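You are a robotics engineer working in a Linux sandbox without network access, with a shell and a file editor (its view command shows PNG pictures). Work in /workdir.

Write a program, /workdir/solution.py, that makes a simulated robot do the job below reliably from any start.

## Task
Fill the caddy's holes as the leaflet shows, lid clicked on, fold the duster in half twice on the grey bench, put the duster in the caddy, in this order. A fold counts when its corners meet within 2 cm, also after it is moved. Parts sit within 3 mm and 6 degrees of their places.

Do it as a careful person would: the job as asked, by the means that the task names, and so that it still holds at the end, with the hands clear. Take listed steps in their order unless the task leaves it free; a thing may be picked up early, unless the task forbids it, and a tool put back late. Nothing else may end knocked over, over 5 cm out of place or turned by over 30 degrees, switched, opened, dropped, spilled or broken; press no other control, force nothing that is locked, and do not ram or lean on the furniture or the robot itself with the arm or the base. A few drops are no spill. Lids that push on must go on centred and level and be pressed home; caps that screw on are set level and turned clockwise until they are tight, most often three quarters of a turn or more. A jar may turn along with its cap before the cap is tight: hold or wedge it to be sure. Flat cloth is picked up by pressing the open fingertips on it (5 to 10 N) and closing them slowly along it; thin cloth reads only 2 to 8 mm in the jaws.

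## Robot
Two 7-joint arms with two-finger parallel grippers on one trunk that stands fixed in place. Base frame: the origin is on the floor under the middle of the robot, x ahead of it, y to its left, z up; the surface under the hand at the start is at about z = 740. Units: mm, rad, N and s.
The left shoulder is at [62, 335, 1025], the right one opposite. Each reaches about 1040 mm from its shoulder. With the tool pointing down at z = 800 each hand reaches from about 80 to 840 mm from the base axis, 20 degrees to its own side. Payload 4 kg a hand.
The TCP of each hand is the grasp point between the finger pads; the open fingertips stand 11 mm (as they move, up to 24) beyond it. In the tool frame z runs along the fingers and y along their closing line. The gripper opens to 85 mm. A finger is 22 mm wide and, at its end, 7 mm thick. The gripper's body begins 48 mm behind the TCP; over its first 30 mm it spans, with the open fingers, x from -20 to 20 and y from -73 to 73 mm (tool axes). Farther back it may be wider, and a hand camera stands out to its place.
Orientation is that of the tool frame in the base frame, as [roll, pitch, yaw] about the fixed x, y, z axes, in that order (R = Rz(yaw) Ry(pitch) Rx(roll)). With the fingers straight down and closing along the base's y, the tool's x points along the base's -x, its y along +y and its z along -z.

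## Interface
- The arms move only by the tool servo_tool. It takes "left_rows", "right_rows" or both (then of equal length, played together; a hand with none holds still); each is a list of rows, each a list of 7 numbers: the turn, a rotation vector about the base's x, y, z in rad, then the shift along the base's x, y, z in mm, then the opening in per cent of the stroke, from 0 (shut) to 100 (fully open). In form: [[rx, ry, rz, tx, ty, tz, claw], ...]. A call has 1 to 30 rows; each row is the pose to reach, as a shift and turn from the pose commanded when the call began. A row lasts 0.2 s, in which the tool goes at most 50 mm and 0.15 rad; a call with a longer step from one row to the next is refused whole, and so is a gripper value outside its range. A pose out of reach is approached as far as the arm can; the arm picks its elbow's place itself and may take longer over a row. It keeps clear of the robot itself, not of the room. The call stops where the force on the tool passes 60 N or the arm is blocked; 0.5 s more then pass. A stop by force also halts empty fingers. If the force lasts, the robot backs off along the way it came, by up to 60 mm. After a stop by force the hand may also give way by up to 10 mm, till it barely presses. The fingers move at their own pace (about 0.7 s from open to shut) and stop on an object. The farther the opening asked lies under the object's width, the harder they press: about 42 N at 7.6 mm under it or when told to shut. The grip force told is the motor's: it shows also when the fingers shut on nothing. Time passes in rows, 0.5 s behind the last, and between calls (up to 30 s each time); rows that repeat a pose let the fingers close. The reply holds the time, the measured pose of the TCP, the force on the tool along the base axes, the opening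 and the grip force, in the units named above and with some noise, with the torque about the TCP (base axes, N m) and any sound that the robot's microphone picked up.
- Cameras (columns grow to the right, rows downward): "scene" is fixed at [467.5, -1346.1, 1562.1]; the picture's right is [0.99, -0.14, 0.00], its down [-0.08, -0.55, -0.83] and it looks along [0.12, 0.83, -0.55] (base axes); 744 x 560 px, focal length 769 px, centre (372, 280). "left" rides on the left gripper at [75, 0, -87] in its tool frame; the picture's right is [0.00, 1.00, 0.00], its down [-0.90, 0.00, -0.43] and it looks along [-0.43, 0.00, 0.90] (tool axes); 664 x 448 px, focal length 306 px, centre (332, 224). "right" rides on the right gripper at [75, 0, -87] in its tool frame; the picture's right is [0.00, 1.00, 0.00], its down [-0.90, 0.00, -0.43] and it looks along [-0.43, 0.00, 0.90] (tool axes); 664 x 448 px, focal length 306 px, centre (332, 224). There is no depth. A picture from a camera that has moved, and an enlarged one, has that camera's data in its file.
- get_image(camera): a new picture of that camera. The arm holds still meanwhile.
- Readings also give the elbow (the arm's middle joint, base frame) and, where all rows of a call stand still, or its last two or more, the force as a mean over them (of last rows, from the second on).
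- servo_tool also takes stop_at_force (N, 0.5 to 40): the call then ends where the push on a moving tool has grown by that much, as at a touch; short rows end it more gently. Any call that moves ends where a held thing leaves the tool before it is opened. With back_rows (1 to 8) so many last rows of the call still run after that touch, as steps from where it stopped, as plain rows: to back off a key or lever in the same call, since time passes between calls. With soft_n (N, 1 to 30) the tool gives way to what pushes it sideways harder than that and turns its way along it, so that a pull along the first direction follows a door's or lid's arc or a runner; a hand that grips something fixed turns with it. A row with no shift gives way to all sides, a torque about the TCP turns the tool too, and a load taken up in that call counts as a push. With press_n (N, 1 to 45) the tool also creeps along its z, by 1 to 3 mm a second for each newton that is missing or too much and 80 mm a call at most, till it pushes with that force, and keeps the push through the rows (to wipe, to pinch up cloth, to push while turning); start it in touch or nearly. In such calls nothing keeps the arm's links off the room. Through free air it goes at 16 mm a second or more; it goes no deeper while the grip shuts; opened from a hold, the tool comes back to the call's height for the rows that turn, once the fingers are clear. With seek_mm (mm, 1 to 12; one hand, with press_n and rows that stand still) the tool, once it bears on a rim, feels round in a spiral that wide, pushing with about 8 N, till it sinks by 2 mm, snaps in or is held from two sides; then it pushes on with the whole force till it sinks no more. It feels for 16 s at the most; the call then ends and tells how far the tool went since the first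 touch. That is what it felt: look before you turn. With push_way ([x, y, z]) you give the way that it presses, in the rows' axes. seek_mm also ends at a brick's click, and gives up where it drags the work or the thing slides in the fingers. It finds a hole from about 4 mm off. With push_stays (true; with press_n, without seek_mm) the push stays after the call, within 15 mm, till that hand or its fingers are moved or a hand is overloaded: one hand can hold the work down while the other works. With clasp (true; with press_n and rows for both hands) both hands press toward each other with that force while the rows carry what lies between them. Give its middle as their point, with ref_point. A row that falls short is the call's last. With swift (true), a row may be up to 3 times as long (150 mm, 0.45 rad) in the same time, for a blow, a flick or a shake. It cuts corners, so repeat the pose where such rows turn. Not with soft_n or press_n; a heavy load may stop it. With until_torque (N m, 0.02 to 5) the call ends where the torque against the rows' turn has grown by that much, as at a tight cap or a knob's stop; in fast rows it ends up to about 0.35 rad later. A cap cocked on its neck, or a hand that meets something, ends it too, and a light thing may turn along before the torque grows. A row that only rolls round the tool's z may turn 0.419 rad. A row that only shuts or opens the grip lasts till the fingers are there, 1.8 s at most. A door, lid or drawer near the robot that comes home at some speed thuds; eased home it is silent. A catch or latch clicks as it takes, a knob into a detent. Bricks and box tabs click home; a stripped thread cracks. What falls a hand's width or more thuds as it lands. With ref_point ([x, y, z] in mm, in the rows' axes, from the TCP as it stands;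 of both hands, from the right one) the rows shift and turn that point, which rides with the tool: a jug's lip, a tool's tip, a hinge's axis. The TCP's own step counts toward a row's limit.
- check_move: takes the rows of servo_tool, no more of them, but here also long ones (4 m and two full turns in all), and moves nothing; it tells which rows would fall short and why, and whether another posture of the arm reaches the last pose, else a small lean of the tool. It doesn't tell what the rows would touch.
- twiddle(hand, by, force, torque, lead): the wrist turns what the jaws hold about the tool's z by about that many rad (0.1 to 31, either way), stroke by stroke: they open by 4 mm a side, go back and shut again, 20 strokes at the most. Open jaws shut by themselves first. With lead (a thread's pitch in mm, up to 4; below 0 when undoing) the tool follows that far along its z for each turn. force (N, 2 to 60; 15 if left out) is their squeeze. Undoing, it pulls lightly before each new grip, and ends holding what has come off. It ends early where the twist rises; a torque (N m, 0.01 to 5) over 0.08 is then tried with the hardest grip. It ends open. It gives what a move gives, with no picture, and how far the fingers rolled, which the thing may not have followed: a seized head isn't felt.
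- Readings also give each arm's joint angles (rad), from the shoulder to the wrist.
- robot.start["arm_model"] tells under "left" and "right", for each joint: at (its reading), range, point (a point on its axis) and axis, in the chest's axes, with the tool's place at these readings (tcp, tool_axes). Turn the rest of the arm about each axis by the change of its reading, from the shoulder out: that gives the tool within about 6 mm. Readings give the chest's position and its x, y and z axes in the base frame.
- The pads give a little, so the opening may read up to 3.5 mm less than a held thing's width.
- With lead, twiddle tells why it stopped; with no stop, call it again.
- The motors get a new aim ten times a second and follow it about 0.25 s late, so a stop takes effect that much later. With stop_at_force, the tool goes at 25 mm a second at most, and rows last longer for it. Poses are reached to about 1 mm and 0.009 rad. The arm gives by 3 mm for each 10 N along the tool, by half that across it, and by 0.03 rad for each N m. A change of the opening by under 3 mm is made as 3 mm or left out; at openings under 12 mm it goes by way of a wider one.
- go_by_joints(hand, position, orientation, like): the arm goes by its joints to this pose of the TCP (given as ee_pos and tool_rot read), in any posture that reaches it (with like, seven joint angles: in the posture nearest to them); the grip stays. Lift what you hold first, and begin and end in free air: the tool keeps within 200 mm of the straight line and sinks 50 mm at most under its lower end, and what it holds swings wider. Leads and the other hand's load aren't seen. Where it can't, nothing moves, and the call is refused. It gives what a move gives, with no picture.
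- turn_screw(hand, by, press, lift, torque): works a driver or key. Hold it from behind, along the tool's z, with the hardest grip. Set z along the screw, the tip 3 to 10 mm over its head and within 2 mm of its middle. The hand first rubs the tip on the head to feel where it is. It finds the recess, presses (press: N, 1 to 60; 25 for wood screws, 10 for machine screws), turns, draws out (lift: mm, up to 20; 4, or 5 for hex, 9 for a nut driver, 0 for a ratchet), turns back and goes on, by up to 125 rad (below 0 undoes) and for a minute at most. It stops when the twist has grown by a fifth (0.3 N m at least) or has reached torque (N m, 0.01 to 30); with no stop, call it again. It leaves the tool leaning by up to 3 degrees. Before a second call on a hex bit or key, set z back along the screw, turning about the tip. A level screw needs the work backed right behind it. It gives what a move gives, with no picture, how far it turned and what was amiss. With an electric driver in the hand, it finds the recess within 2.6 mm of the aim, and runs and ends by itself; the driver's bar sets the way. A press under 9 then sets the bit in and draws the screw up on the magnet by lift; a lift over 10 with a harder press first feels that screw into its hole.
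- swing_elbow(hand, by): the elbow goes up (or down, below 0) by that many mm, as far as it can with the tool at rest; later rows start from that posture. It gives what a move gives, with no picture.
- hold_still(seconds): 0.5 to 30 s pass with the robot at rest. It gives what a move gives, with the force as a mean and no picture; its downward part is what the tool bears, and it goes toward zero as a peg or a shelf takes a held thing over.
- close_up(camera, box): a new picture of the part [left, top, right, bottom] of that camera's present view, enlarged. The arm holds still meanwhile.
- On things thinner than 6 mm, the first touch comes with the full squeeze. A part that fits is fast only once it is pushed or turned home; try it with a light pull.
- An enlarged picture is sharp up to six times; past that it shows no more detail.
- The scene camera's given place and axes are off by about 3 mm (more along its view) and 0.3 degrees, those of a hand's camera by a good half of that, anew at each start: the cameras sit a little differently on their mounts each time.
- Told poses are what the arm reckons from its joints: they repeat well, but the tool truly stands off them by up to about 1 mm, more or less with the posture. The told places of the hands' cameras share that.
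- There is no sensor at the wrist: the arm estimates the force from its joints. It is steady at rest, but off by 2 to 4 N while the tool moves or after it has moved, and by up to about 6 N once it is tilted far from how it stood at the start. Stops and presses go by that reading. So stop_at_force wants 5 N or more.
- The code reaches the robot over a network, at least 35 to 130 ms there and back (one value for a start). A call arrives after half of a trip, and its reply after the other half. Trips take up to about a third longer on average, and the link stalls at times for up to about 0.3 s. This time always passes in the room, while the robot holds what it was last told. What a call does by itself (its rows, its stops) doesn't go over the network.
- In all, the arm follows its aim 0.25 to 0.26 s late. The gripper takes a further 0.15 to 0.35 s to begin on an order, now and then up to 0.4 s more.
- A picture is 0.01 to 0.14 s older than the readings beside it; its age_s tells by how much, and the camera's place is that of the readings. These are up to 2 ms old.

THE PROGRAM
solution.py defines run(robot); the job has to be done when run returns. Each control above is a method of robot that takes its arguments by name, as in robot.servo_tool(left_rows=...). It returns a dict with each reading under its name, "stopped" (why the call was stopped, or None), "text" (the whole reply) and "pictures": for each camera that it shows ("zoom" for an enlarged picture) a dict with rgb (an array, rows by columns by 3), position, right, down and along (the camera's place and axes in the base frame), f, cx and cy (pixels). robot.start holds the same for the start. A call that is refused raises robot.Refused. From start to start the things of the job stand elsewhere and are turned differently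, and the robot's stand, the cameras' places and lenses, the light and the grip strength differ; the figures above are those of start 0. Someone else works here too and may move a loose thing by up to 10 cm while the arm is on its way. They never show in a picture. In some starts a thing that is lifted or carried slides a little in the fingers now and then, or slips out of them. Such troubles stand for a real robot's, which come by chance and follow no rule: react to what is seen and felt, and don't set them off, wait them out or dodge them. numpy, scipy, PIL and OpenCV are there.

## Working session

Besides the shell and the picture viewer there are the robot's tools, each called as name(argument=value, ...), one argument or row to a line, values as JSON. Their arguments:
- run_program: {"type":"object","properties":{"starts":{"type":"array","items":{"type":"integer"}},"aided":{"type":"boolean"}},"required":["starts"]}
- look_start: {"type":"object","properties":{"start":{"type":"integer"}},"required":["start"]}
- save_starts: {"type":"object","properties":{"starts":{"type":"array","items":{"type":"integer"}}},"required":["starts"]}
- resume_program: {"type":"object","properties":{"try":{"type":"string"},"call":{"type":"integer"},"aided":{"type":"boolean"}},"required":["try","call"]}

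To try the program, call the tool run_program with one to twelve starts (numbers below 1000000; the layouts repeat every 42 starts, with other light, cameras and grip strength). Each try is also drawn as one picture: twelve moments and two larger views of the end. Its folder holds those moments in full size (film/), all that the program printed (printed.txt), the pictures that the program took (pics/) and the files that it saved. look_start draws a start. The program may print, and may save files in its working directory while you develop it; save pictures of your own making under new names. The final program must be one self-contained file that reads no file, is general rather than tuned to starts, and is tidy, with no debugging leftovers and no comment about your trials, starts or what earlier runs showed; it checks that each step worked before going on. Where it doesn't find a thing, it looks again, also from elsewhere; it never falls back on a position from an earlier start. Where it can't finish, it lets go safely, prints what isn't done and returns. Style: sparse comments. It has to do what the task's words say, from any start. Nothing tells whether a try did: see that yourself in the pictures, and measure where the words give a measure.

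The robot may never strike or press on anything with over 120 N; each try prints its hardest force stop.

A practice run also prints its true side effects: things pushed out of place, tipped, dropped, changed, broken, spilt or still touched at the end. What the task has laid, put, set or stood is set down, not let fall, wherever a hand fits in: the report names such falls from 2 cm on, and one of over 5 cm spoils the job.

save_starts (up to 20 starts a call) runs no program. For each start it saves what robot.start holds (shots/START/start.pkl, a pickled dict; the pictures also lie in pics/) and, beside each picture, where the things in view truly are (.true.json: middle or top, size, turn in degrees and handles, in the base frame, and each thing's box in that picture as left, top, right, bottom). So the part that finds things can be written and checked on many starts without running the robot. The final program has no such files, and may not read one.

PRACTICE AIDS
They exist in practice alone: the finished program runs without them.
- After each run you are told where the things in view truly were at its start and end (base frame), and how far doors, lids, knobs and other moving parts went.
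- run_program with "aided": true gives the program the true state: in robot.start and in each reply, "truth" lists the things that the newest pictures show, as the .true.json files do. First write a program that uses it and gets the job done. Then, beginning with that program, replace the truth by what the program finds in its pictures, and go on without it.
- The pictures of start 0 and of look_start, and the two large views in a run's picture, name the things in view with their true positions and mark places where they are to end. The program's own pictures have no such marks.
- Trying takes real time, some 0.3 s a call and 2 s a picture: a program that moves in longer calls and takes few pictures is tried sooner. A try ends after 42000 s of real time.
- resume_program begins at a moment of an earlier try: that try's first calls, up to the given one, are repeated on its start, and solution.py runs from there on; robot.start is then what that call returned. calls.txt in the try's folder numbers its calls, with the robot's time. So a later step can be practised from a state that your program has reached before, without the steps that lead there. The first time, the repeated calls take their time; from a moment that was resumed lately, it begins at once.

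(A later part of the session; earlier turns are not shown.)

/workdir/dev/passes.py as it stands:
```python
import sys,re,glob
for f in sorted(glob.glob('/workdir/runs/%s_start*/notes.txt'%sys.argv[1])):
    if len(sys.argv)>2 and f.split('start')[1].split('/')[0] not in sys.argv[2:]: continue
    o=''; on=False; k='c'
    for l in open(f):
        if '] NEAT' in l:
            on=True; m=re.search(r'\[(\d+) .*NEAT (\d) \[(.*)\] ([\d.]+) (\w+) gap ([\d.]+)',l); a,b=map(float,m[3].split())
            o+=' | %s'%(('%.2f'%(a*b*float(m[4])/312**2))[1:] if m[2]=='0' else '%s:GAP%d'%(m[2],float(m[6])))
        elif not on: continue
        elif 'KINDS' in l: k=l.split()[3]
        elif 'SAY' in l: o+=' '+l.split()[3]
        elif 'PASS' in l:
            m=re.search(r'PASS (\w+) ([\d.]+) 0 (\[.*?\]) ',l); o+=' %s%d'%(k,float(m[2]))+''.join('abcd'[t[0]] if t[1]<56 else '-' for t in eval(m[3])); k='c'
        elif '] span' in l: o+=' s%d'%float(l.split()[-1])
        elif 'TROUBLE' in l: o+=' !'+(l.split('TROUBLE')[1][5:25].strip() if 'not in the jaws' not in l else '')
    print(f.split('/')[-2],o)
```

```bash
cd /workdir && cat src/a_motion.py && cat tmp/stub_full.py && cat dev/aids.py
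```

```text
import collections
import contextlib
import copy
import itertools
import math

import cv2
import numpy as np
from scipy import ndimage, optimize
from scipy.spatial.transform import Rotation

HANDS = ("left", "right")
OTHER = {"left": "right", "right": "left"}
SIDE = {"left": 1.0, "right": -1.0}
SHOULDER = {"left": np.array([60.0, 330.0, 1025.0]), "right": np.array([60.0, -330.0, 1025.0])}
UPPER_ARM, FOREARM, WRIST_TO_TCP = 421.0, 314.5, 309.5
WRIST_REACH = 712.0
MAST_ROOM = 95.0
STROKE = 85.0
CAMERA_AT = np.array([75.0, 0.0, -87.3])
CAMERA_AXES = np.array([[0.0, 1.0, 0.0], [-0.9022, 0.0, -0.4313], [-0.4313, 0.0, 0.9022]]).T
BENCH_Z = 740.0
UP = np.array([0.0, 0.0, 1.0])


class Failed(Exception):
    """A step that did not work."""


def unit(v):
    v = np.asarray(v, float)
    return v / max(norm(v), 1e-9)


def norm(v):
    return math.hypot(*v)


def wrap(a, period=2 * math.pi):
    return (a + period / 2) % period - period / 2


def at(xy, z):
    return np.array([xy[0], xy[1], z], float)


def way(angle):
    return np.array([math.cos(angle), math.sin(angle)])


def bearing(v):
    return math.atan2(v[1], v[0])


def across(v):
    return np.array([-v[1], v[0]])


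def turn(vector):
    return Rotation.from_rotvec(vector).as_matrix()


def tool_axes(heading, pitch=0.0):
    """Fingers down with the camera towards heading; pitch swings the fingertips that way."""
    c, s, cp, sp = math.cos(heading), math.sin(heading), math.cos(pitch), math.sin(pitch)
    return np.array([[c * cp, s, c * sp], [s * cp, -c, s * sp], [sp, 0.0, -cp]])


def leaning(heading, lean):
    """Like tool_axes, with the fingertips swung along the level vector lean by its length."""
    return turn([lean[1], -lean[0], 0.0]) @ tool_axes(heading)


def split_axes(axes):
    """The heading and the lean of a tool orientation."""
    z = axes[:, 2]
    lean = unit(z[:2]) * math.atan2(norm(z[:2]), -z[2])
    return math.atan2(axes[1, 0] + axes[0, 1], axes[0, 0] - axes[1, 1]), lean


def wrist_of(hand, pos, axes):
    return np.asarray(pos) - WRIST_TO_TCP * axes[:, 2] - SHOULDER[hand]


def wrist_roll(hand, pos, axes, joints=None):
    """How far the camera is turned from pointing away from the shoulder."""
    spin, bend, roll = (plain_posture(hand, pos, axes) if joints is None else joints)[4:]
    rough = -SIDE[hand] * (roll + spin * max(math.cos(bend), 0))
    return rough + wrap(split_axes(axes)[0] - bearing(wrist_of(hand, pos, axes)) - rough)


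def hinge(index, angle):
    """The turn of one joint: even joints roll about the link, odd ones bend it."""
    c, s = math.cos(angle), math.sin(angle)
    return np.array([[c, 0, s], [0, 1, 0], [-s, 0, c]] if index % 2 else [[c, -s, 0], [s, c, 0], [0, 0, 1]])


def senses(hand):
    return np.array([-SIDE[hand], 1, SIDE[hand], 1, SIDE[hand], 1, SIDE[hand]])


def chain(hand, joints):
    """The places and axes of an arm's joints, and the pose of its tool."""
    frame, point, points, axes = np.eye(3), SHOULDER[hand], [], []
    for index, (sense, length) in enumerate(zip(senses(hand), (0, 0, UPPER_ARM, 0, FOREARM, 0, WRIST_TO_TCP))):
        points.append(point)
        axes.append(sense * frame[:, 2 - index % 2])
        frame = frame @ hinge(index, sense * joints[index])
        point = point + length * frame[:, 2]
    return np.array(points), np.array(axes), point, frame * [-1, -1, 1]


def rehearse(hand, joints, poses):
    """The postures that an arm takes on its way through these closely spaced poses."""
    postures = []
    for pos, axes in poses:
        for _ in range(2):
            points, hinges, tcp, tool = chain(hand, joints)
            jacobian = np.r_[np.cross(hinges, tcp - points).T / 1000, hinges.T]
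            error = np.r_[(pos - tcp) / 1000, np.cross(tool.T, axes.T).sum(0) / 2]
            joints = joints + jacobian.T @ np.linalg.solve(jacobian @ jacobian.T + 1e-4 * np.eye(6), error)
        postures.append(joints)
    return postures


def ball_joint(frame):
    """The roll, bend and roll that make up a turn."""
    return bearing(frame[:, 2]), math.acos(max(-1, min(1, frame[2, 2]))), math.atan2(frame[2, 1], -frame[2, 0])


def plain_posture(hand, pos, axes, swivel=0.0):
    """The joint angles for a pose with the elbow straight up, or swung outward by swivel."""
    wrist = wrist_of(hand, pos, axes)
    span, rise = norm(wrist), math.atan2(wrist[2], norm(wrist[:2]))
    lift, dip = (math.acos(max(-1, min(1, (a * a + span * span - b * b) / (2 * a * span))))
                 for a, b in ((UPPER_ARM, FOREARM), (FOREARM, UPPER_ARM)))
    shoulder = bearing(wrist), math.pi / 2 - rise - lift, 0
    upper = hinge(0, shoulder[0]) @ hinge(1, shoulder[1])
    if swivel:
        upper = turn(-SIDE[hand] * swivel * unit(wrist)) @ upper
        shoulder = ball_joint(upper)
    return senses(hand) * [*shoulder, lift + dip, *ball_joint((upper @ hinge(1, lift + dip)).T @ axes * [-1, -1, 1])]


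def backhand_posture(hand, pos, axes, swivel):
    """Like plain_posture, with the wrist bent the other way."""
    return wrap(plain_posture(hand, pos, axes, swivel) * [1, 1, 1, 1, 1, -1, 1] + [0, 0, 0, 0, math.pi, 0, math.pi])


def joint_strain(joints):
    """Zero for an easy posture, one or more near the end of a joint's range or with a joint stretched straight."""
    swing, _, twist, elbow, spin, bend, roll = joints
    return max(0.0, 1 + max((0.51 - elbow) / 0.53, (elbow - 2.46) / 0.14, (0.2 - bend) / 0.25, (bend - 1.96) / 0.2,
                            (abs(roll) - 2.6) / 0.7, (max(abs(spin), abs(twist), abs(swing) + 0.6) - 2.5) / 0.8))


def strain(hand, pos, axes):
    wrist, joints = wrist_of(hand, pos, axes), plain_posture(hand, pos, axes)
    return max(joint_strain(joints), 1 + (norm(wrist) - WRIST_REACH) / 70, 1 + (170 - norm(wrist[:2])) / 60,
               1 + (0.06 - joints[1]) / 0.15, 1 + (MAST_ROOM - norm((wrist + SHOULDER[hand])[:2])) / 60)


def fingertip(width):
    """How far the fingertips stand beyond the TCP at this opening."""
    return math.sqrt(57.15 ** 2 - (width / 2 - 4.9) ** 2) - 32.4


def eased(count):
    t = np.arange(1, count + 1) / count
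    return 0.5 * t + 0.25 * (1 - np.cos(math.pi * t))


class Rig:
    """The robot's arms and cameras, in absolute poses and millimetres of opening."""

    def __init__(self, robot):
        self.robot = robot
        self.state = dict(robot.start)
        self.claw = {hand: STROKE for hand in HANDS}
        self.mount = {hand: np.zeros(3) for hand in HANDS}
        self.cast = {}
        self.lens = {}
        self.sounds = ""

    def call(self, name, **arguments):
        try:
            reply = getattr(self.robot, name)(**arguments)
        except self.robot.Refused as refusal:
            raise Failed(f"the robot refused {name}") from refusal
        self.state.update(reply)
        self.sounds += str(reply.get("heard", ""))
        return reply

    def pos(self, hand):
        return np.array(self.state[hand + "_ee_pos"], float)

    def axes(self, hand):
        return Rotation.from_euler("xyz", self.state[hand + "_tool_rot"]).as_matrix()

    def width(self, hand):
        return self.state[hand + "_width"]

    def force(self, hand):
        return np.array(self.state[hand + "_ft_force"], float)

    def joints(self, hand):
        return np.array(self.state[hand + "_joint angles"], float)

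    def roll(self, hand):
        return wrist_roll(hand, self.pos(hand), self.axes(hand), self.joints(hand))

    def play(self, tracks, **options):
        """Runs lists of (position, axes, opening), one for each hand, at five a second."""
        count = len(next(iter(tracks.values())))
        origin = {hand: (self.pos(hand), self.axes(hand)) for hand in tracks}
        for first in range(0, count, 30):
            rows = {}
            for hand, track in tracks.items():
                pos, axes = origin[hand]
                part = track[first:first + 30]
                rows[hand + "_rows"] = [
                    [*map(float, Rotation.from_matrix(r @ axes.T).as_rotvec()), *map(float, p - pos),
                     float(np.clip(100 * w / STROKE, 0, 100))] for p, r, w in part]
                origin[hand] = part[-1][:2]
                self.claw[hand] = part[-1][2]
            reply = self.call("servo_tool", **rows, **options)
            if reply["stopped"]:
                break
        return reply

    def leg(self, hand, start, goal, roll):
        """The straight way between two poses that keeps the wrist in range, and its length in rows."""
        heading, lean = split_axes(start[1])
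        goal_heading, goal_lean = split_axes(goal[1])
        swing = wrap(bearing(wrist_of(hand, *goal)) - bearing(wrist_of(hand, *start)))
        rough = wrist_roll(hand, *goal) - roll + swing
        spin = wrap(goal_heading - heading)
        if abs(spin) > 0.15 and self.joints(hand)[5] > -0.3:
            spin = rough + wrap(spin - rough)

        def pose(t):
            return start[0] + t * (goal[0] - start[0]), leaning(heading + t * spin, lean + t * (goal_lean - lean))
        return pose, norm(goal[0] - start[0]), abs(spin) + norm(goal_lean - lean)

    def legs(self, hand, goals):
        start, roll = (self.pos(hand), self.axes(hand)), self.roll(hand)
        for pos, axes in goals:
            goal = start[0] if pos is None else np.asarray(pos, float), start[1] if axes is None else axes
            yield self.leg(hand, start, goal, roll)
            start, roll = goal, wrist_roll(hand, *goal) if axes is not None else roll

    def poses_along(self, hand, goals):
        return [pose(t) for pose, length, angle in self.legs(hand, goals)
                for t in np.linspace(0, 1, 2 + int(length / 20 + angle / 0.2))]

    def follow(self, routes, claws=None, speed=185.0, **options):
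        """Takes the hands together through their lists of (position, axes); None keeps what a hand has."""
        tracks = {hand: [] for hand in routes}
        claws = {**self.claw, **{hand: w for hand, w in (claws or {}).items() if w is not None}}
        for legs in zip(*(self.legs(hand, goals) for hand, goals in routes.items())):
            count = max(math.ceil(max(length / (0.2 * speed), angle / 0.112, 1)) for _, length, angle in legs)
            for hand, (pose, _, _) in zip(routes, legs):
                tracks[hand] += [(*pose(t), claws[hand]) for t in eased(count)]
        return self.play(tracks, **options)

    def reach(self, routes, claws=None, speed=185.0):
        """Like follow, where the hands have to arrive."""
        self.follow(routes, claws, speed)
        if not all(self.is_at(hand, *poses[-1], 12) for hand, poses in routes.items()):
            raise Failed("the hands did not reach their places")

    def move(self, hand, pos=None, axes=None, claw=None, **options):
        return self.follow({hand: [(pos, axes)]}, {hand: claw}, **options)

    def shift(self, hand, by, **options):
        return self.move(hand, self.pos(hand) + by, **options)

    def jaws(self, openings, rows=1, **options):
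        """Takes the jaws of each hand to an opening, evenly over so many rows."""
        tracks = {hand: [(self.pos(hand), self.axes(hand), w)
                         for w in np.linspace(self.claw[hand], goal, rows + 1)[1:]]
                  for hand, goal in openings.items()}
        return self.play({hand: track + track[-1:] * 2 for hand, track in tracks.items()}, **options)

    def look(self, camera, box=None):
        if box is None:
            picture = self.call("get_image", camera=camera)["pictures"][camera]
        else:
            picture = self.call("close_up", camera=camera, box=[int(b) for b in box])["pictures"]["zoom"]
        return self.view_of(camera, picture)

    def peer(self, hand, point, radius):
        """An enlarged picture from a hand of what lies round a point."""
        local = CAMERA_AXES.T @ (self.axes(hand).T @ (point - self.pos(hand)) - CAMERA_AT)
        lens = self.lens[hand]
        half = np.minimum(lens.size / lens.size[1] * max(radius * lens.f / local[2], 40), lens.size / 2)
        middle = np.clip(lens.f * local[:2] / local[2] + lens.centre, half, lens.size - half)
        return self.look(hand, [*(middle - half), *(middle + half)])

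    def unwind(self, hand, pos, axes, posture=None):
        """Goes to a pose by the joints, into a posture or else with the elbow up."""
        posture = plain_posture(hand, pos, axes) if posture is None else posture
        self.call("go_by_joints", hand=hand, position=[float(p) for p in pos], like=posture.tolist(),
                  orientation=[float(a) for a in Rotation.from_matrix(axes).as_euler("xyz")])

    def is_at(self, hand, pos, axes, within=6.0):
        return norm(self.pos(hand) - pos) < within and Rotation.from_matrix(self.axes(hand) @ axes.T).magnitude() < 0.05

    def view_of(self, camera, picture):
        view = View(picture, self.cast.get(camera))
        if camera in HANDS:
            view.ride(self.pos(camera), self.axes(camera), self.width(camera), self.mount[camera])
            self.lens.setdefault(camera, view)
        return view
import os; os.environ['OPENBLAS_NUM_THREADS']='1'
import sys; sys.path.insert(0,'/workdir/dev')
import load; load.load(globals())
_run=run
def run(robot):
    try:
        if robot.start['clock']<1: return _run(robot)
        place=restore(robot)
        d=Duster(place); d.__dict__.update(place.extra or {})
        d.put_away()
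    except Enough: pass
import time as _time, pickle as _pickle
np.set_printoptions(precision=1,suppress=True,linewidth=200)
def truth(rig,name):
    for t in rig.state.get('truth') or []:
        if t['name']==name: return t
def corners(rig):
    t=truth(rig,'duster')
    return None if t is None else np.array(t['own_corners'])
def zoom_scene(rig,p,r=250):
    v=View(rig.robot.start['pictures']['scene']) if 'scene' in rig.robot.start['pictures'] else View(_pickle.load(open('/workdir/shots/%d/start.pkl'%(startno()%42),'rb'))['pictures']['scene'])
    rig._sv=v
    c=v.project(p); s=r*v.f/norm(p-v.origin)
    return rig.look('scene',[max(0,c[0]-s*1.33),max(0,c[1]-s),min(744,c[0]+s*1.33),min(560,c[1]+s)])
def show(rig,tag):
    t=truth(rig,'duster')
    print(tag,'t=%.0f'%rig.state['clock'],'real %.0f'%(_time.time()-_T0),'w',rig.width('left'),rig.width('right'),None if t is None else (np.array(t['own_corners']).astype(int).tolist(),t['lies_open'],{k:v for k,v in t.items() if k not in('name','centre','corners','own_corners','lies_open','box')}),rig.state['stopped'] or '')
_T0=_time.time()
_RIG=[None]
def note(*a):
    r=_RIG[0]
    s=' '.join(('%.2f'%x if isinstance(x,float) else np.array2string(x,precision=2 if abs(x).max()<20 else 1) if isinstance(x,np.ndarray) and x.size else str(x)) for x in a).replace('\n','')
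    if r is None: print(s); return
    with open('notes.txt','a') as f: f.write('[%d t%.0f] %s\n'%(getattr(r,'_n',0),r.state.get('clock',0),s))
_STD=('clock','left_','right_','chest','left joints','right joints','taken')
_call0=Rig.call
def _call(self,name,**a):
    _RIG[0]=self; self._n=getattr(self,'_n',0)+1; t0=_time.time()
    try: r=_call0(self,name,**a)
    except Exception as e:
        note('REFUSED',name,str(e.__cause__)[:300]); raise
    extra=' | '.join(l for l in r['text'].split('\n') if not l.startswith(_STD) and 'times; it has' not in l and not (l.startswith('hardest press') and l==getattr(self,'_hp',None)))
    for l in r['text'].split('\n'):
        if l.startswith('hardest press'): self._hp=l
    hs=[h for h in HANDS if h+'_rows' in a or a.get('hand')==h]
    with open('trace.txt','a') as f:
        f.write('%d t%.1f (%.0fs) %s %s '%(self._n,self.state['clock'],_time.time()-_T0,name,{k:(len(v) if k.endswith('_rows') and isinstance(v,list) else v) for k,v in a.items()}))
        for h in hs:
            hd,ln=split_axes(self.axes(h)); f.write('%s %s hd%.0f lean%s w%.1f F%s J%s '%(h[0],self.pos(h),math.degrees(hd),np.round(np.degrees(ln)),self.width(h),self.force(h),np.array(self.state[h+'_joint angles'])))
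        t=truth(self,'duster')
        if t and hs: f.write(' C%s'%np.array(t['own_corners']).astype(int).tolist())
        f.write(' '+extra+'\n')
    if extra and 'changed by as much as was asked' not in extra and not (extra.startswith('stops so far') and '|' not in extra): note('  >>',extra[:260])
    if 'camera' in a:
        c=a['camera']
        with open('views.pkl','ab') as f: _pickle.dump((self._n,c,(self.pos(c),self.axes(c),self.width(c),self.mount[c]) if c in HANDS else None,self.cast.get(c),{k:v for k,v in self.state.items() if k not in('pictures','text','arm_model')}),f)
    return r
Rig.call=_call
def checkpoint(place,tag,extra=None):
    r=place.rig
    _pickle.dump(dict(n=r._n,extra=extra,sig=np.r_[r.pos('left'),r.pos('right'),r.state['clock']],lens={h:__import__('types').SimpleNamespace(size=v.size,f=v.f,centre=v.centre) for h,v in r.lens.items()},claw=r.claw,mount=r.mount,cast=r.cast,place={k:v for k,v in place.__dict__.items() if k!='rig'}),open('cp_%s.pkl'%tag,'wb'))
    note('CHECKPOINT',tag)
TN={'can':'blue polish can','lid':'can lid','stick':'white lime stick','bar':'red rouge bar','brush':'dabbing brush'}
def true_hold(rig,hand,name,origin,axes):
    t=truth(rig,TN[name])
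    if not t: return ''
    d=np.array(t['centre'])-origin-SIZES[name][1]/2*axes[:,2]
    return 'TRUE(tool) %s tilt %s pitch %.1f'%(rig.axes(hand).T@d,t['tilt'],rig.axes(hand)[2,0])
def restore(robot):
    import glob
    for f in sorted(glob.glob('/workdir/runs/*/cp_*.pkl'))[::-1]:
        d=_pickle.load(open(f,'rb'))
        if 'sig' in d and abs(np.array(d['sig'])-np.r_[robot.start['left_ee_pos'],robot.start['right_ee_pos'],robot.start['clock']]).max()<2.5:
            r=Rig(robot); r.claw,r.mount,r.cast,r.lens,r._n=d['claw'],d['mount'],d['cast'],d['lens'],d['n']
            p=Workplace(r); p.__dict__.update(d['place']); p.extra=d.get('extra'); _RIG[0]=r; note('restored',f); return p
def cnote(c,tag):
    t=truth(c.rig,'duster'); k=np.array(t['own_corners'])
    note(tag,k.astype(int).tolist(),'sides',[int(norm(k[i]-k[i-1])) for i in range(4)],'open',t['lies_open'],'top',t['top_z'],'w',c.rig.width('left'),c.rig.width('right'))
def startno():
    import os,re
    return int(re.search(r'start(\d+)',os.getcwd()).group(1))

def tipinfo(rig,t):
    k=corners(rig); d=np.linalg.norm(k[:,:2]-t[:2],axis=1); j=int(d.argmin())
    return (j,int(d[j]))
def expno():
    n=int(open('/workdir/tmp/exp').read()); open('/workdir/tmp/exp','w').write(str(n+1)); return n
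def true_gap(rig,folds):
    k=corners(rig); D=np.linalg.norm(k[:,None]-k,axis=2)
    return float(D.max() if folds==2 else min(max(D[0,1],D[2,3]),max(D[0,3],D[1,2])))
class Enough(Exception): pass
def dev_neat(d,outline,frame,size):
    rig=d.rig; d.count=getattr(d,'count',0)+1; tray=d.place.ground(frame)!=BENCH_Z
    checkpoint(d.place,'f%d_%d'%(d.folds+tray,d.count),{k:v for k,v in d.__dict__.items() if k in('middle','folds','open_way')})
    g=true_gap(rig,d.folds) if d.folds else 0
    note('NEAT',d.folds+tray,size,float(outline.area/size.prod()),True,'gap',g)
    print('%d:%s'%(d.folds+tray,'%d'%g if d.folds else '%.2f'%(outline.area/CLOTH**2)),end=' ')
    if d.folds+tray<3 and (_time.time()-_T0>DEV_LIMIT+600*(d.folds>0 and g<20) ): raise Enough()
def dev_gap(d,corner,z,est):
    note('SEEN',d.folds,corner,z,est,true_gap(d.rig,d.folds)); print('(%.0f)'%est,end=' ')
def dev_filled(place):
    print('filled',end=' | '); checkpoint(place,'filled')
DEV_LIMIT=7000
import builtins as _b
def print(*a,**k):
    if not (a and 'trying again' in str(a[0])): _b.print(*a,**k)
def dev_held(h):
    for hd in HANDS:
        if h.rig.claw[hd]<3: h.rig.peer(hd,h.tip(hd),50)
    cnote(h,'HELD %s %s'%(h.tip('left'),h.tip('right')))
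def dev_trouble(d,t):
    note('TROUBLE',t); d.troubles=getattr(d,'troubles',[])+[str(t)]
    if len(d.troubles)>7 and len(set(d.troubles[-8:]))==1: raise Enough()
def tz(rig,name):
    t=truth(rig,TN[name]); return t and (t['centre'][2],t.get('tilt'))
def dev_passes(d,o,chosen=None):
    T=o.tips(); d.kinds={'C':list(d.corner_pairs(o,T)),'H':d.hem_pairs(o,T),'T':d.top_pairs(o)}
    if chosen is not None and chosen.spots:
        k=[k for k,v in d.kinds.items() if any(np.allclose(p.start,chosen.start) for p in v)][0]; print(k,end=' ')
        note('KINDS',k,*['%s %.1f'%(k,min([p.cost for p in v],default=99)) for k,v in d.kinds.items()])
def dev_say(t): print(t,end=' '); note('SAY',t)
```

```bash
cd /workdir && cat src/c_world.py; ls runs | tail -30; python3 dev/passes.py 094 | cut -c1-600
```

```text
SIZES = {"can": (26.0, 42.0), "lid": (27.0, 11.0), "stick": (13.0, 56.0), "bar": (16.0, 62.0), "brush": (12.0, 83.0)}
# For each part: its width in the jaws, the height on it that is gripped, and how far the fingertips pass that.
GRIPS = {"can": (52.0, 30.0, 8.5), "lid": (53.5, 6.5, 4.2), "stick": (26.0, 40.0, 14.0),
         "bar": (24.0, 43.0, 15.0), "brush": (20.0, 39.0, 14.0)}
PARK = {hand: (np.array([385.0, 510.0 * SIDE[hand], 950.0]), tool_axes(0.0)) for hand in HANDS}


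def nearer_hand(point):
    return "left" if point[1] > 0 else "right"


def hand_balls(width):
    """Balls (x, y, z, radius) that fill a hand, in its tool frame; the first sixteen are the pads."""
    half, tip = width / 2, fingertip(width)
    finger = [(x, half + 3, tip - z, 5) for x in (-6, 6) for z in (5, 14, 23, 32)]
    links = [(0, half + 7, tip - 26, 9), (0, 46, -78, 21), (0, 15, -68, 20), (55, 28, -148, 24)]
    links += [ball for x in (-6, 6) for ball in ((x, half + 18, tip - 50, 14), (x, half / 2 + 36, -56, 15))]
    body = [(80, 0, -97, 23), (-42, 0, -95, 24), (0, 0, -310, 56)] + [(0, 0, -z, 43) for z in range(118, 300, 32)]
    mirrored = [[(x, y * side, z, r) for x, y, z, r in balls for side in (1, -1)] for balls in (finger, links)]
    return np.array(mirrored[0] + mirrored[1] + body, float)


def placed(balls, pos, axes):
    return np.c_[pos + balls[:, :3] @ axes.T, balls[:, 3]]


def forearm_balls(hand, joints):
    points = chain(hand, joints)[0]
    return np.c_[np.linspace(points[5], points[3], 6), np.linspace(55, 70, 6)]


def box_distance(*overhangs):
    overhangs = np.stack(np.broadcast_arrays(*overhangs))
    return np.linalg.norm(np.maximum(overhangs, 0), axis=0) + np.minimum(overhangs.max(0), 0)


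def into(frame, points):
    """The two level coordinates of points in a frame given as x, y and yaw."""
    off = np.asarray(points)[..., :2] - frame[:2]
    return off @ way(frame[2]), off @ across(way(frame[2]))


def out_of(frame, points):
    points = np.array(points, float)
    points[..., :2] = frame[:2] + points[..., :2] @ np.array([way(frame[2]), across(way(frame[2]))])
    return points


def part_hull(name, origin, axes, margin=2.0):
    radius, height = SIZES[name]
    return origin + np.array([at((radius + margin) * way(a), z) for a in np.arange(0, 6.28, 0.4)
                              for z in (-margin, height + margin)]) @ axes.T


def part_balls(name, origin, axes):
    radius, height = SIZES[name]
    if name in ("can", "lid"):
        balls = [(*(radius - 5) * way(a), z, 5) for a in np.arange(0, 6.28, 0.785) for z in (5, height - 5)]
    else:
        balls = [(0, 0, z, radius) for z in np.linspace(radius, height - radius, 4)]
    return placed(np.array(balls, float), origin, axes)


def is_lying(axes):
    return abs(axes[2, 2]) < 0.5


def resting(name, ground, lying):
    """Makes rows of x, y and yaw into poses of a part that stands, or lies with its top towards yaw."""
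    width, height, _ = GRIPS[name]
    if lying:
        return standing(lambda rows: ground(rows) + width / 2, turn([0, math.pi / 2, 0]), height * UP)
    return standing(ground)


def pose_of(poses, row):
    origins, axes = poses(np.array([row], float))
    return origins[0], axes[0]


def row_of(name, origin, axes):
    return at(origin + GRIPS[name][1] * axes[:, 2], bearing(axes[:, 2 if is_lying(axes) else 0]))


class Workplace:
    """What stands where, and how the hands get about among it."""

    def __init__(self, rig):
        self.rig = rig
        self.bench = self.caddy = self.leaflet = None
        self.parts = {}
        self.heap = np.zeros((0, 2))

    def bench_margin(self, points):
        u, v = into(self.bench, points)
        return np.minimum(BENCH_HALF[0] - np.abs(u), BENCH_HALF[1] - np.abs(v))

    def ground(self, points):
        """The height that a thing at these places rests on."""
        u, v = into(self.caddy, points)
        return np.where((np.abs(u) < 113) & (np.abs(v) < 155), np.where(v < -71, BLOCK_TOP, CADDY_FLOOR), BENCH_Z)

    def caddy_distance(self, points):
        u, v = into(self.caddy, points)
        tray = np.maximum(np.abs(u), np.abs(v - TRAY_MIDDLE[1]))
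        return np.minimum(box_distance(np.abs(u) - 113, np.abs(v + 113) - 42, points[..., 2] - BLOCK_TOP),
                          box_distance(np.abs(tray - 109) - 4, points[..., 2] - TRAY_TOP))

    def leaflet_distance(self, points):
        u, v = into(self.leaflet, points)
        height = points[..., 2] - BENCH_Z
        return box_distance(np.abs(u) - 214, np.max([0.5 * height - 0.866 * (v + 104), height - 270, v - 100], 0))

    def room_on_bench(self, points):
        """How far these places on the bench are from its edges, the caddy and the leaflet."""
        u, v = into(self.caddy, points)
        p, q = into(self.leaflet, points)
        return np.min([self.bench_margin(points), box_distance(np.abs(u) - 113, np.abs(v) - 155),
                       box_distance(np.abs(p) - 214, np.maximum(-104 - q, q - 400))], 0)

    def arm_balls(self, hand):
        rig = self.rig
        return np.r_[placed(hand_balls(rig.width(hand)), rig.pos(hand), rig.axes(hand)), forearm_balls(hand, rig.joints(hand))]

    def clearance(self, balls, skip=(), others=None):
        """The least distance from these balls to anything but the bench, the duster and the skipped things."""
        points, radii = balls[:, :3], balls[:, 3]
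        u, v = into(self.bench, points)
        distances = [self.leaflet_distance(points), BENCH_HALF[0] + 50 - u, BENCH_HALF[1] + 180 - v]
        if "caddy" not in skip and self.caddy is not None:
            distances.append(self.caddy_distance(points))
        for name, (origin, axes) in self.parts.items():
            if name not in skip:
                radius, height = SIZES[name]
                x, y, z = ((points - origin) @ axes).T
                distances.append(box_distance(np.hypot(x, y) - radius, np.abs(z - height / 2) - height / 2))
        if others is not None:
            distances.append((np.linalg.norm(points[:, None] - others[:, :3], axis=2) - others[:, 3]).min(1) - 25)
        return float((np.min(distances, 0) - radii).min())

    def heap_distance(self, balls):
        if not len(self.heap):
            return 999.0
        level = np.linalg.norm(balls[:, None, :2] - self.heap, axis=2).min(1)
        return float((box_distance(level - 4, balls[:, 2] - BENCH_Z - 60) - balls[:, 3]).min())

    def route(self, hand, pos, axes, balls, loaded):
        """The fault and the waypoints of the best way to a pose; a load stays low, over the bench and beside the duster."""
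        rig = self.rig
        start, others = rig.pos(hand), self.arm_balls(OTHER[hand])

        def room(pose):
            now = placed(balls, *pose)
            return min(self.clearance(now, others=others), self.heap_distance(now) + 10)

        def ease(joints):
            return min(self.clearance(forearm_balls(hand, joints), others=others) - 10, 60 * (1.25 - joint_strain(joints)))

        def footing(pose):
            below = at(pose[0] + 20 * pose[1][:, 2], BENCH_Z)
            return min(self.bench_margin(below), self.heap_distance(np.array([[*below, 0]])))

        ends = (start, rig.axes(hand)), (pos, axes)
        wanted = min(12.0 if loaded else 18.0, min(map(room, ends)) - 1)
        sure, easy = min(40.0, min(map(footing, ends)) - 1), min(0.0, ease(rig.joints(hand)) - 3)
        halfway, half_turned = next(rig.legs(hand, [(pos, axes)]))[0](0.5)
        outward = unit((halfway - SHOULDER[hand])[:2])
        upright = tool_axes(split_axes(half_turned)[0])
        best = math.inf, None
        for height, (radius, turned) in itertools.product(
                (0, 860, 915, 970, 1050), ((0, None), (520, half_turned), (400, half_turned), (630, half_turned), (520, upright))):
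            goals = [(at(start, height), None)] * bool(height > start[2] + 5)
            if radius:
                goals.append((at(SHOULDER[hand][:2] + radius * outward, max(height, halfway[2])), turned))
            goals += [(at(pos, height), axes)] * bool(height > pos[2] + 5) + [(pos, axes)]
            poses = rig.poses_along(hand, goals)
            fault = max(0, wanted - min(map(room, poses)))
            if loaded:
                fault += max(0, sure - min(map(footing, poses))) / 20
            if fault < best[0] - 0.1:
                fault += max(0, easy - min(map(ease, rehearse(hand, rig.joints(hand), poses))))
            if fault < best[0] - 0.1:
                best = fault, goals
            if fault < 0.1:
                break
        return best

    def travel(self, hand, pos, axes, claw=None, load=None):
        """Brings a hand through free air to a pose; load is balls in its tool frame."""
        rig = self.rig
        loaded = load is not None
        balls = np.concatenate([hand_balls(max(rig.width(hand), claw or 0))] + [load] * loaded)
        if rig.is_at(hand, pos, axes, 1.0) and claw in (None, rig.claw[hand]):
            return
        for attempt in range(3):
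            if attempt == 2 and not loaded:
                self.unwind(hand)
            self.straighten(hand, 40 if attempt == 0 else 2)
            fault, goals = self.route(hand, pos, axes, balls, loaded)
            fault > 4 and note("ROUTE fault", hand, attempt, float(fault), pos, rig.joints(hand))
            if fault > (4, 8, 16)[attempt]:
                continue
            held = rig.width(hand)
            rig.follow({hand: goals}, {hand: claw}, 140 if loaded else 185)
            if loaded and rig.width(hand) < (held - 2.5 if held > 10 else 0.5):
                raise Failed("the load left the fingers")
            if rig.is_at(hand, pos, axes):
                return
        raise Failed(f"the {hand} hand did not reach its place")

    def straighten(self, hand, sag):
        """Brings an arm's elbow back up if it has sunk by more than sag."""
        rig = self.rig
        top = chain(hand, plain_posture(hand, rig.pos(hand), rig.axes(hand)))[0][3, 2]
        sunk = top - chain(hand, rig.joints(hand))[0][3, 2]
        if sunk > sag:
            with contextlib.suppress(Failed):
                rig.call("swing_elbow", hand=hand, by=float(sunk))

    def unwind(self, hand):
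        """Lifts an empty hand well clear and brings its arm back into the plain posture."""
        rig, pos, home = self.rig, self.rig.pos(hand), np.array([460.0, 310.0 * SIDE[hand], 1060.0])
        rig.follow({hand: [(at(pos, max(pos[2], 890)), None), (at((2 * pos + home) / 3, 1020), None)]})
        with contextlib.suppress(Failed):
            rig.unwind(hand, home, tool_axes(0.0))

    def park(self, hand):
        if norm(self.rig.pos(hand) - PARK[hand][0]) > 10:
            self.travel(hand, *PARK[hand], claw=STROKE)

    def viewpoint(self, hand, point, height, unlike, slant):
        """A pose from which a hand's camera looks down on a point at a slant, away from the given camera places."""
        outward = bearing(point - SHOULDER[hand])
        now = split_axes(self.rig.axes(hand))[0]
        others, balls = self.arm_balls(OTHER[hand]), hand_balls(STROKE)
        best = None
        for swing, pitch, scale in itertools.product(np.arange(-2.4, 2.5, 0.4), (-0.25, 0, 0.2, 0.45, 0.7), (1, 0.75)):
            axes = tool_axes(outward + swing, pitch)
            sight = axes @ CAMERA_AXES @ [0, -0.27, 1]
            camera = point + sight * scale * height / sight[2]
            pos = camera - axes @ CAMERA_AT
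            effort = strain(hand, pos, axes)
            cost = effort + 20 * max(effort - 0.9, 0) + (4 + 20 * norm(slant)) * norm(sight[:2] - slant) ** 2 + 3 * (1 - scale)
            cost += 0.2 * abs(wrap(outward + swing - now)) + sum(max(0, 3 - norm(camera - u) / 50) for u in unlike)
            if best is None or cost < best[0]:
                cost += max(0, 25 - self.clearance(placed(balls, pos, axes), others=others))
            if best is None or cost < best[0]:
                best = cost, pos, axes
        return best[1:]

    def overlook(self, point, height=420.0, unlike=(), slant=(0, 0)):
        point = at(point, BENCH_Z)
        hand = nearer_hand(point)
        if abs(self.rig.pos(OTHER[hand])[1] - point[1]) < 330:
            self.park(OTHER[hand])
        self.travel(hand, *self.viewpoint(hand, point, height, unlike, slant), claw=STROKE)
        return self.picture(hand)

    def picture(self, camera):
        view = self.rig.look(camera)
        view.balance(self.rig.cast.get(camera), self.bench_box())
        corners = lattice(*[(-0.9, 0.9)] * 3)
        balls = np.concatenate([self.arm_balls(hand) for hand in HANDS if hand != camera])
        return view.without([ball[:3] + ball[3] * corners for ball in balls])

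    def bench_box(self):
        return self.bench[:2] - BENCH_HALF, self.bench[:2] + [60, BENCH_HALF[1]]

    def survey(self):
        """Finds the bench, the leaflet and the caddy, and returns views of the bench."""
        rig = self.rig
        first = [rig.view_of(camera, rig.robot.start["pictures"][camera]) for camera in HANDS]
        views = []
        for x, y in ((530, 330), (560, 170), (500, 450)):
            rig.follow({hand: [(at((x, y * SIDE[hand]), 1075), tool_axes(0.0, 0.15))] for hand in HANDS})
            views += [rig.look(hand) for hand in HANDS]
            wide = first + views + [rig.look("scene")]
            if self.find_furniture(wide[:-1], wide[-1]):
                break
        else:
            raise Failed("the bench and the leaflet were not found")
        for view in wide:
            view.balance(None, self.bench_box())
        for hand, view in zip(HANDS, views[-2:]):
            rig.cast[hand] = view.cast
            rig.mount[hand] = mount_offset([view, rig.peer(hand, rig.pos(hand), 45)], rig.width(hand))
        rig.cast["scene"] = wide[-1].cast
        views += [self.overlook(self.bench[:2] + [-170, y]) for y in (380, -40)]
        if not self.find_caddy(wide + views[-2:]):
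            self.seek_caddy()
        self.find_heap(views)
        return views

    def find_furniture(self, hand_views, scene_view):
        views = hand_views + [scene_view]
        rows = lattice(np.arange(450, 1000, 7), np.arange(-550, 550, 7), [0])
        x = search(bench_shape(), views, standing(), rows, (1, 1, 0), 5, 2)[0][0]
        rows = lattice([x], np.arange(-550, 550, 1.5), [0])
        ends = np.prod([bench_end_shape(side).score(hand_views, *standing()(rows), 2.5) for side in (1, -1)], 0) ** 0.5
        self.bench, bench_score = refine(bench_shape(), views, standing(), rows[ends.argmax()], (1, 1, 0.001), 3, 2)
        rows = lattice(np.arange(0, 320, 20), np.arange(-440, 440, 20), np.arange(-2.17, -0.9, 0.12)) + self.bench
        self.leaflet, leaflet_score = search(leaflet_shape(), views, standing(), rows, (1, 1, 0.005), 10, 2)
        note("furniture", self.bench, bench_score, ends.max(), self.leaflet, leaflet_score)
        return min(bench_score, ends.max()) > 0.25 and leaflet_score > 0.28

    def find_caddy(self, views):
        rows = lattice(np.arange(-270, 220, 16), np.arange(-540, 540, 16), np.arange(0, 6.28, 0.175)) + self.bench
        found, score = search(caddy_shape(), views, standing(), rows, (1, 1, 0.008), 8, 1.5)
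        note("caddy", found, score)
        if score > 0.35:
            self.set_caddy(found)
        return score > 0.35

    def seek_caddy(self):
        places = [self.bench[:2] + [-120, y] for y in (-330, -100, 150, 400)]
        for place in places if self.caddy is None else [self.caddy[:2]] + places:
            if self.find_caddy([self.overlook(place)]):
                return
        raise Failed("the caddy was not found")

    def set_caddy(self, frame):
        """Takes the caddy's new place, with the parts that are in it."""
        for name, (origin, axes) in self.parts.items():
            u, v = into(self.caddy, origin)
            if abs(u) < 113 and abs(v) < 155:
                self.parts[name] = out_of(frame, [u, v, origin[2]]), turn((frame[2] - self.caddy[2]) * UP) @ axes
        self.caddy = np.array(frame[:3])

    def find_heap(self, views):
        places = out_of(self.bench, lattice(np.arange(-380, 300, 6), np.arange(-640, 640, 6), [BENCH_Z + 14]))
        seen = sum(view.shows(places).astype(int) for view in views)
        yellow = sum(sample(view.yellow() * view.open, view.project(places)) for view in views)
        self.heap = places[(yellow > 0.6 * seen) & (seen > 0), :2]

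    def hulls(self, but=()):
        """Points round the leaflet and round each known part."""
        board = [leaflet_point(x, rise) for x in (-218, 218) for rise in (-0.03, 1.02)] + [(218, 104, 0), (-218, 104, 0)]
        parts = [part_hull(name, *pose) for name, pose in self.parts.items() if name not in but]
        return [out_of(self.leaflet, np.add(board, BENCH_Z * UP))] + parts

    def spot_part(self, name, views, places, doubted, lying=False):
        """The score and the pose of the best match of a part round these places, where no part but a doubted one is."""
        yaws = np.arange(0, 6.28, 0.314) if lying else (0, 0.52, 1.05) if name == "bar" else (0,)
        rows = np.concatenate([np.c_[places[:, :2], np.full(len(places), yaw)] for yaw in yaws])
        poses, spin = resting(name, self.ground, lying), 0.04 if lying else 0.07 * (name == "bar")
        row, score = search(SHAPES[name], [view.without(self.hulls(doubted), self.heap) for view in views], poses, rows, (1, 1, spin), 3, 1.2)
        note("spot", name, lying, row, score)
        return score, pose_of(poses, row)

    def find_parts(self, views):
        places = out_of(self.bench, lattice(np.arange(-345, 260, 4), np.arange(-605, 605, 4)))
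        places = places[self.room_on_bench(places) > 5]
        views = [view.without([out_of(self.caddy, lattice((-115, 115), (-157, 157), (BENCH_Z, TRAY_TOP)))]) for view in views]
        readings = []
        for tins in itertools.permutations(("can", "lid")):
            self.parts, total = {}, 0.0
            for name in ("bar", *tins, "stick", "brush"):
                score, pose = self.spot_part(name, views, places, [name])
                if score > 0.33:
                    self.parts[name], total = pose, total + score
            readings.append((total, self.parts))
        self.parts = max(readings, key=lambda reading: reading[0])[1]

    def seek_part(self, name, near, empty):
        """Looks for a part, standing or lying, first near a place and then all over, but not at the empty spots."""
        middles = [self.bench[:2] + [x, y] for x in (-200, 20) for y in (0, 380, -380)]
        middles = middles if near is None else [near[:2]] + middles
        for doubted, middle in itertools.product(([name], PARTS[PARTS.index(name):]), middles):
            with contextlib.suppress(Failed):
                views = [self.overlook(middle, 360)]
                views.append(self.overlook(middle, 360, [views[0].origin]))
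                places = at(middle, BENCH_Z + 15) + lattice(np.arange(-220, 221, 4), np.arange(-240, 241, 4), [0])
                pixels = np.array([view.project(places) for view in views])
                inside = np.all((pixels > 35) & (pixels < views[0].size - 35), 2).any(0) & (self.bench_margin(places) > 8)
                for spot in empty:
                    inside &= np.linalg.norm(places[:, :2] - spot, axis=1) > 14
                rests = (False,) if name == "lid" else (False, True)
                matches = [self.spot_part(name, views, places[inside], doubted, lying) for lying in rests]
                score, pose = max(matches, key=lambda match: match[0])
                if score > 0.33 and all(norm(row_of(name, *pose)[:2] - spot) > 8 for spot in empty):
                    for other in doubted:
                        if other in self.parts and norm(self.parts[other][0] - pose[0]) < 22:
                            del self.parts[other]
                    self.parts[name] = pose
                    return
        raise Failed(f"the {name} was not found")
086_start101
086_start102
086_start103
086_start104
086_start105
086_start106
086_start107
086_start108
086_start111
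086_start112
086_start113
087_start105
088_start104
089_start104
090_start104
091_start104
092_start104
093_start104
094_start100
094_start101
094_start104
094_start105
094_start108
094_start25
094_start26
094_start31
094_start32
094_start33
094_start34
094_start36
094_start100  | .19 C10ac s230 | .30 C9ca s278 | .38 C4dc s191 | .57 H5-d s55 | .48 H4-b s129 | .79 | 1:GAP12 | 2:GAP12 | 3:GAP12
094_start101  | .20 C9ac s201 | .31 C9bc s191 | .38 H7a- s96 | .19 C11da s139 | .20 C4b | .20 C15d- s123 | .17 C16da s243 | .32 C9cb s174 | .46 H5-a s97 | .43 H7-b s60 | .30 C8ca s287 | .36 H7cb s51 | .19 T13-d s101 | .20 T12cd s181 | .27 C7dc s219 | .36 C7cb s179 | .48 H4-a s108 | .49 C5ba s186 | .36 C7cd s182 | .25 C10bd s257 | .25 T13db s94 | .27 C8bd s210 | .36 C6bd s237 | .56 H3c- s188 | .82 N | .85 N | .85 H3-a s187 | .75 | 1:GAP16 | 2:GAP15 | 3:GAP18 c1- | .39
094_start104  | .19 C10ac s178 | .25 T12a- s215 | .37 H8bd s50 | .34 T11-b s173 | .30 C2a | .39 H7c- s59 | .32 C10ca s265 | .36 C7cd s186 | .37 T9ba s94 | .24 C11ca s142 | .18 T4d | .32 C8cd s195 | .29 C5bd ! | .27 T12dc s138 | .25 T12-c s108 | .22 C15b- s127 | .30 C2b | .29 H8-d s103 | .34 C6-- s219 | .40 C7db s304 | .44 C7dc s216 | .43 C7db s224 | .23 T11dc s157 | .23 H14b- s121 | .24 C11bd s236 | .37 T8ba s158 | .32 C2c | .21 C11db s180 | .21 T12ba s96 | .20 C11bd s186 | .24 T10d- s112 | .39 C9c- s238 | .23 C2d | .28
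094_start105  | .17 C10ca s214 | .23 T12-- ! | .23 T14b- s126 | .16 C14bc s183 | .19 C3c | .36 T7-b s181 | .45 H5-b s70 | .38 C6db s233 | .30 C8dc s196 | .54 C2ab s248 | .75 | 1:GAP4 | 2:GAP12 | 3:GAP13
094_start108  | .20 C12ca s221 | .41 C8b- ! | .40 T10d- s175 | .32 C5bc s240 | .55 H4-a s96 | .48 H4da s119 | .61 H4c- s140 | .75 H3ab s202 | .79 | 1:GAP7 | 2:GAP8 | 3:GAP9
094_start25  | .23 T12a- s112 | .33 C7ac s185 | .30 C6ad s214 | .44 C6-c s292 | .40 C5bc s246 | .63 C3ad s224 | .78 | 1:GAP10 !duster's edge did no | 1:GAP5 | 2:GAP9 c1- | .24 H9-c s124 | .22 C9-a s206 | .18 C14cb s259 | .35 C5bd s209 | .66 H4c- s131 | .70 H4-- s80 | .51 H5b- s107 | .57 H6-d s118 | .56 H5-d s81 | .56 H5-- s104 | .66 H4-- s145 | .64 H5a- s104 | .61 H4b- s162 | .77 EAR s269 | .99 !duster's edge did no | .00 N | .02 C1da s238 | .86 H2-c s209 | .88 N | .87 N | .87 EAR s249 | .00 N | .02 N | .01 H3-c s156 | .78 EAR s267 | .01 H2bc ! | .95 | 1:GAP24 H3-a s183 | .39 C6db s244 | .53 H
094_start26  | .22 C11ca s280 | .31 C7dc s216 | .28 C9ac s265 | .23 C9ac s199 | .24 C4d | .16 C11ac s242 | .23 C11ba s123 | .22 C9ca s258 | .27 T12dc s161 | .38 H7b- s97 | .45 C6bc s168 | .54 H5d- s114 | .59 T8c- s128 | .31 C9b- s150 | .18 C11d- s139 | .22 T13ca s112 | .19 C3d | .18 C2- | .17 C15-c s116 | .17 C16ab s69 | .23 C13db s160 | .21 T13-a s83 | .25 C9dc s226 | .24 T3d | .23 H9bc s72 | .18 C11dc s188 | .25 C10dc s233 | .31 C11db s181 | .27
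094_start31  | .22 C9ac s216 | .32 H5d- s71 | .22 H11da s46 | .16 C14bd s99 | .16 C5a | .21 C8-a s211 | .22 T10-d s161 | .41 C6cb s215 | .34 C8cb s198 | .37 C6da s269 | .29 C1c | .26 C7ca s222 | .27 C11ad s230 | .30 C6bd s175 | .22 T12ad s142 | .38 C6bc s201 | .65 C3ad s206 | .81 | 1:GAP12 | 2:GAP9 | 3:GAP5
094_start32  | .19 C9ac s232 | .23 H11bd s97 | .19 C13ac s192 | .26 H9bd s333 | .49 C4ba s251 | .74 | 1:GAP18 | 2:GAP10 | 3:GAP9 c1- | .32 !duster's corner is n | .31 H9d- s107 | .28 C9db s215 | .27 C8cd s192 | .26 T9db s168 | .21 T3d | .30 C6bd s224 | .27 T11-b s93 | .23 C10bd s196 | .29 C7b- s230 | .29 C6-b s246 | .36 C4cd s331 | .49 C4da s184 | .64 H4dc s131 | .68 | 1:GAP3 | 2:GAP8 | 3:GAP10
094_start33 
094_start34  | .20 C10ac s217 | .31 C7dc s176 | .42 H6bd s85 | .60 H5b- s86 | .46 C4cb s245 | .74 | 1:GAP5 | 2:GAP8 c1- | .26 H7d- s69 | .20 C11bc s226 | .25 T9-- s208 | .40 C6ac s324 | .33 C6ad s223 | .82 N | .83 N | .83 H3-c s168 | .81 | 1:GAP12 | 2:GAP14 | 3:GAP11
094_start36 
```

```bash
cd /workdir && for n in 100 105 108 31; do c=$(grep -m1 "CHECKPOINT filled" runs/094_start$n/notes.txt | sed 's/\[\([0-9]*\) .*/\1/'); grep -m1 "^$c " runs/094_start$n/trace.txt | cut -c1-40; tail -1 runs/094_start$n/trace.txt | cut -c1-40; done; grep -h ">>" runs/094_*/notes.txt runs/086_*/notes.txt | sed 's/^\[[^]]*\]//; s/[0-9.-]\+/N/g' | cut -c1-150 | sort | uniq -c | sort -rn | head -20; cat dev/passes.py; cat tmp/s.py; cat tmp/m1.py
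```

```text
117 t192.5 (251s) servo_tool {'right_row
356 t713.5 (1855s) servo_tool {'right_ro
115 t170.2 (217s) servo_tool {'right_row
450 t876.7 (2699s) servo_tool {'right_ro
131 t218.6 (272s) servo_tool {'right_row
427 t871.9 (2247s) servo_tool {'right_ro
127 t215.3 (269s) servo_tool {'right_row
660 t1335.9 (4969s) servo_tool {'right_r
     24    >> stopped in row N (right hand): the held thing left the tool; the commanded pose is now the measured one
     15    >> stopped in row N (left hand): the held thing left the tool; the commanded pose is now the measured one
     11    >> heard: snap
      1    >> the right tool went since the first touch: [N, N, N] | stopped in row N (right hand): it sank and bears again, or is held from two sides; the co
      1    >> heard: thud | stopped in row N (right hand): the held thing left the tool; the commanded pose is now the measured one
import sys,re,glob
for f in sorted(glob.glob('/workdir/runs/%s_start*/notes.txt'%sys.argv[1])):
    if len(sys.argv)>2 and f.split('start')[1].split('/')[0] not in sys.argv[2:]: continue
    o=''; on=False; k='c'
    for l in open(f):
        if '] NEAT' in l:
            on=True; m=re.search(r'\[(\d+) .*NEAT (\d) \[(.*)\] ([\d.]+) (\w+) gap ([\d.]+)',l); a,b=map(float,m[3].split())
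            o+=' | %s'%(('%.2f'%(a*b*float(m[4])/312**2))[1:] if m[2]=='0' else '%s:GAP%d'%(m[2],float(m[6])))
        elif not on: continue
        elif 'KINDS' in l: k=l.split()[3]
        elif 'SAY' in l: o+=' '+l.split()[3]
        elif 'PASS' in l:
            m=re.search(r'PASS (\w+) ([\d.]+) 0 (\[.*?\]) ',l); o+=' %s%d'%(k,float(m[2]))+''.join('abcd'[t[0]] if t[1]<56 else '-' for t in eval(m[3])); k='c'
        elif '] span' in l: o+=' s%d'%float(l.split()[-1])
        elif 'TROUBLE' in l: o+=' !'+(l.split('TROUBLE')[1][5:25].strip() if 'not in the jaws' not in l else '')
    print(f.split('/')[-2],o)
# looks of an aided run with true corners and the pinches made: s.py cols w RUN a-b
import sys,re; sys.path.insert(0,'/workdir/dev')
from env import *
def look_calls(run):
    return [int(re.match(r'\[(\d+)',l)[1]) for l in open(f'/workdir/runs/{run}/notes.txt') if '] LOOK' in l]
def pinches(run,n):
    for l in open(f'/workdir/runs/{run}/trace.txt'):
        k=int(l.split()[0])
        if k>n and 'get_image' in l: return []
        if k>n and 'press_n' in l:
            return [(np.array(m[1].split(),float),math.radians(float(m[2]))) for m in re.finditer(r'[lr] \[([-\d. ]+)\] hd(-?\d+)',l)]
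def tile(run,i,n,r=220,N=480):
    v=runview(run,n-1); c=v.on_level(v.size/2,742)
    s=np.linspace(r,-r,N); P=at(c,745)+np.dstack([*np.meshgrid(s,s,indexing='ij'),np.zeros((N,N))])
    im=cv2.remap(v.rgb,v.project(P).astype(np.float32),None,cv2.INTER_CUBIC)
    f=lambda q:(int(N/2-(q[1]-c[1])*N/2/r),int(N/2-(q[0]-c[0])*N/2/r))
    t=[t for t in v.state['truth'] if t['name']=='duster'][0]
    for j,k in enumerate(t['own_corners']):
        cv2.circle(im,f(k),3,(0,0,255),-1); cv2.putText(im,'abcd'[j],f(k),0,.8,(0,0,255),2)
    for p,h in pinches(run,n): cv2.line(im,f(p[:2]+31*across(way(h))),f(p[:2]-31*across(way(h))),(255,0,0),2)
    cv2.putText(im,'%s:%d'%(run[9:],i),(4,34),0,1.1,(255,0,255),2); return im[40:-40]  if 0 else im
if __name__=='__main__':
    ims=[]
    for a in sys.argv[3:]:
        if 'start' in a: run=a; L=look_calls(a); continue
        lo,_,hi=a.partition('-'); ims+=[tile(run,i,L[i]) for i in range(int(lo),min(len(L),int(hi or lo)+1))]
    sheet(ims,int(sys.argv[1]),int(sys.argv[2]))
import sys; sys.path.insert(0,'/workdir/dev')
from mock import *
import time
env.dev_held=lambda *a:None
BX=[0]
class FO:
    def __init__(s,p): s.points=np.array([[BX[0]-24,p[1]+k] for k in range(-60,60,4)])
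    def corner(s,c,w): return c[:2]
    def dog_ears(s,c): return EARS
EARS=[]
def one(s):
    t0=time.time(); p,d=setup(s); stage='lay'; t1=time.time()-t0; b=d.brink; r=p.rig.robot; W=[]
    BX[0]=b.x; b.sight=lambda h,p,*a:FO(p)
    def nx(): W.append(r.worst); r.worst=0; d.hands.go({hand: d.lookout(hand, d.middle) for hand in HANDS}, STROKE)
    EARS.clear()
    try:
        o=outline_of(rect(d.square,156,156)); d.middle=d.square[:2]; nx(); d.lay_out(o); stage='fold1'; nx()
        stage='ear'; EARS.append(1); d.fold(d.near_corners(o)); EARS.clear(); nx(); stage='nip'
        for c in corners_of(ahead(d.square,-HALF+30)+[0,0,math.pi],300): d.hands.nip(c+QUARTER); nx()
        stage='fold1'; d.fold(d.near_corners(o)); stage='fold2'; nx()
        d.fold_again({h:d.middle+[-156,78*SIDE[h]] for h in HANDS},312); stage='stow'; nx()
        b.sight=lambda h,p,*a:FO(p); d.stow(np.array([b.x+165,b.narrow.y+78*np.sign(d.open_way),d.open_way])); stage='ok'; nx()
    except Failed as e: stage+=' '+str(e)+' '+' | '.join([l for l in LOG if 'FAULT' in l or 'ROUTE' in l][-2:])
    X=[l[7:] for l in LOG if l.startswith('X')][1:]
    L=lambda l:'%.1f y%d t%.2f s%s'%(l.cost,l.y,l.tilt,','.join('%.2f'%a[1,2] for a in l.upright.values()))
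    return '%d E%d y%d %s %s w%s'%(s,b.x,b.narrow.y,'',stage,np.array(W[1:]))+''.join('@  '+l for l in LOG if l.startswith('HARD') and len(sys.argv)>1)
if __name__=='__main__':
    import multiprocessing as mp
    for r in mp.Pool(2).imap(one,[int(a) for a in sys.argv[1:]] or range(42)): print('\n'.join(' '.join(l.split())[:260] for l in r.split('@')))grep: runs/086_*/notes.txt: No such file or directory
```

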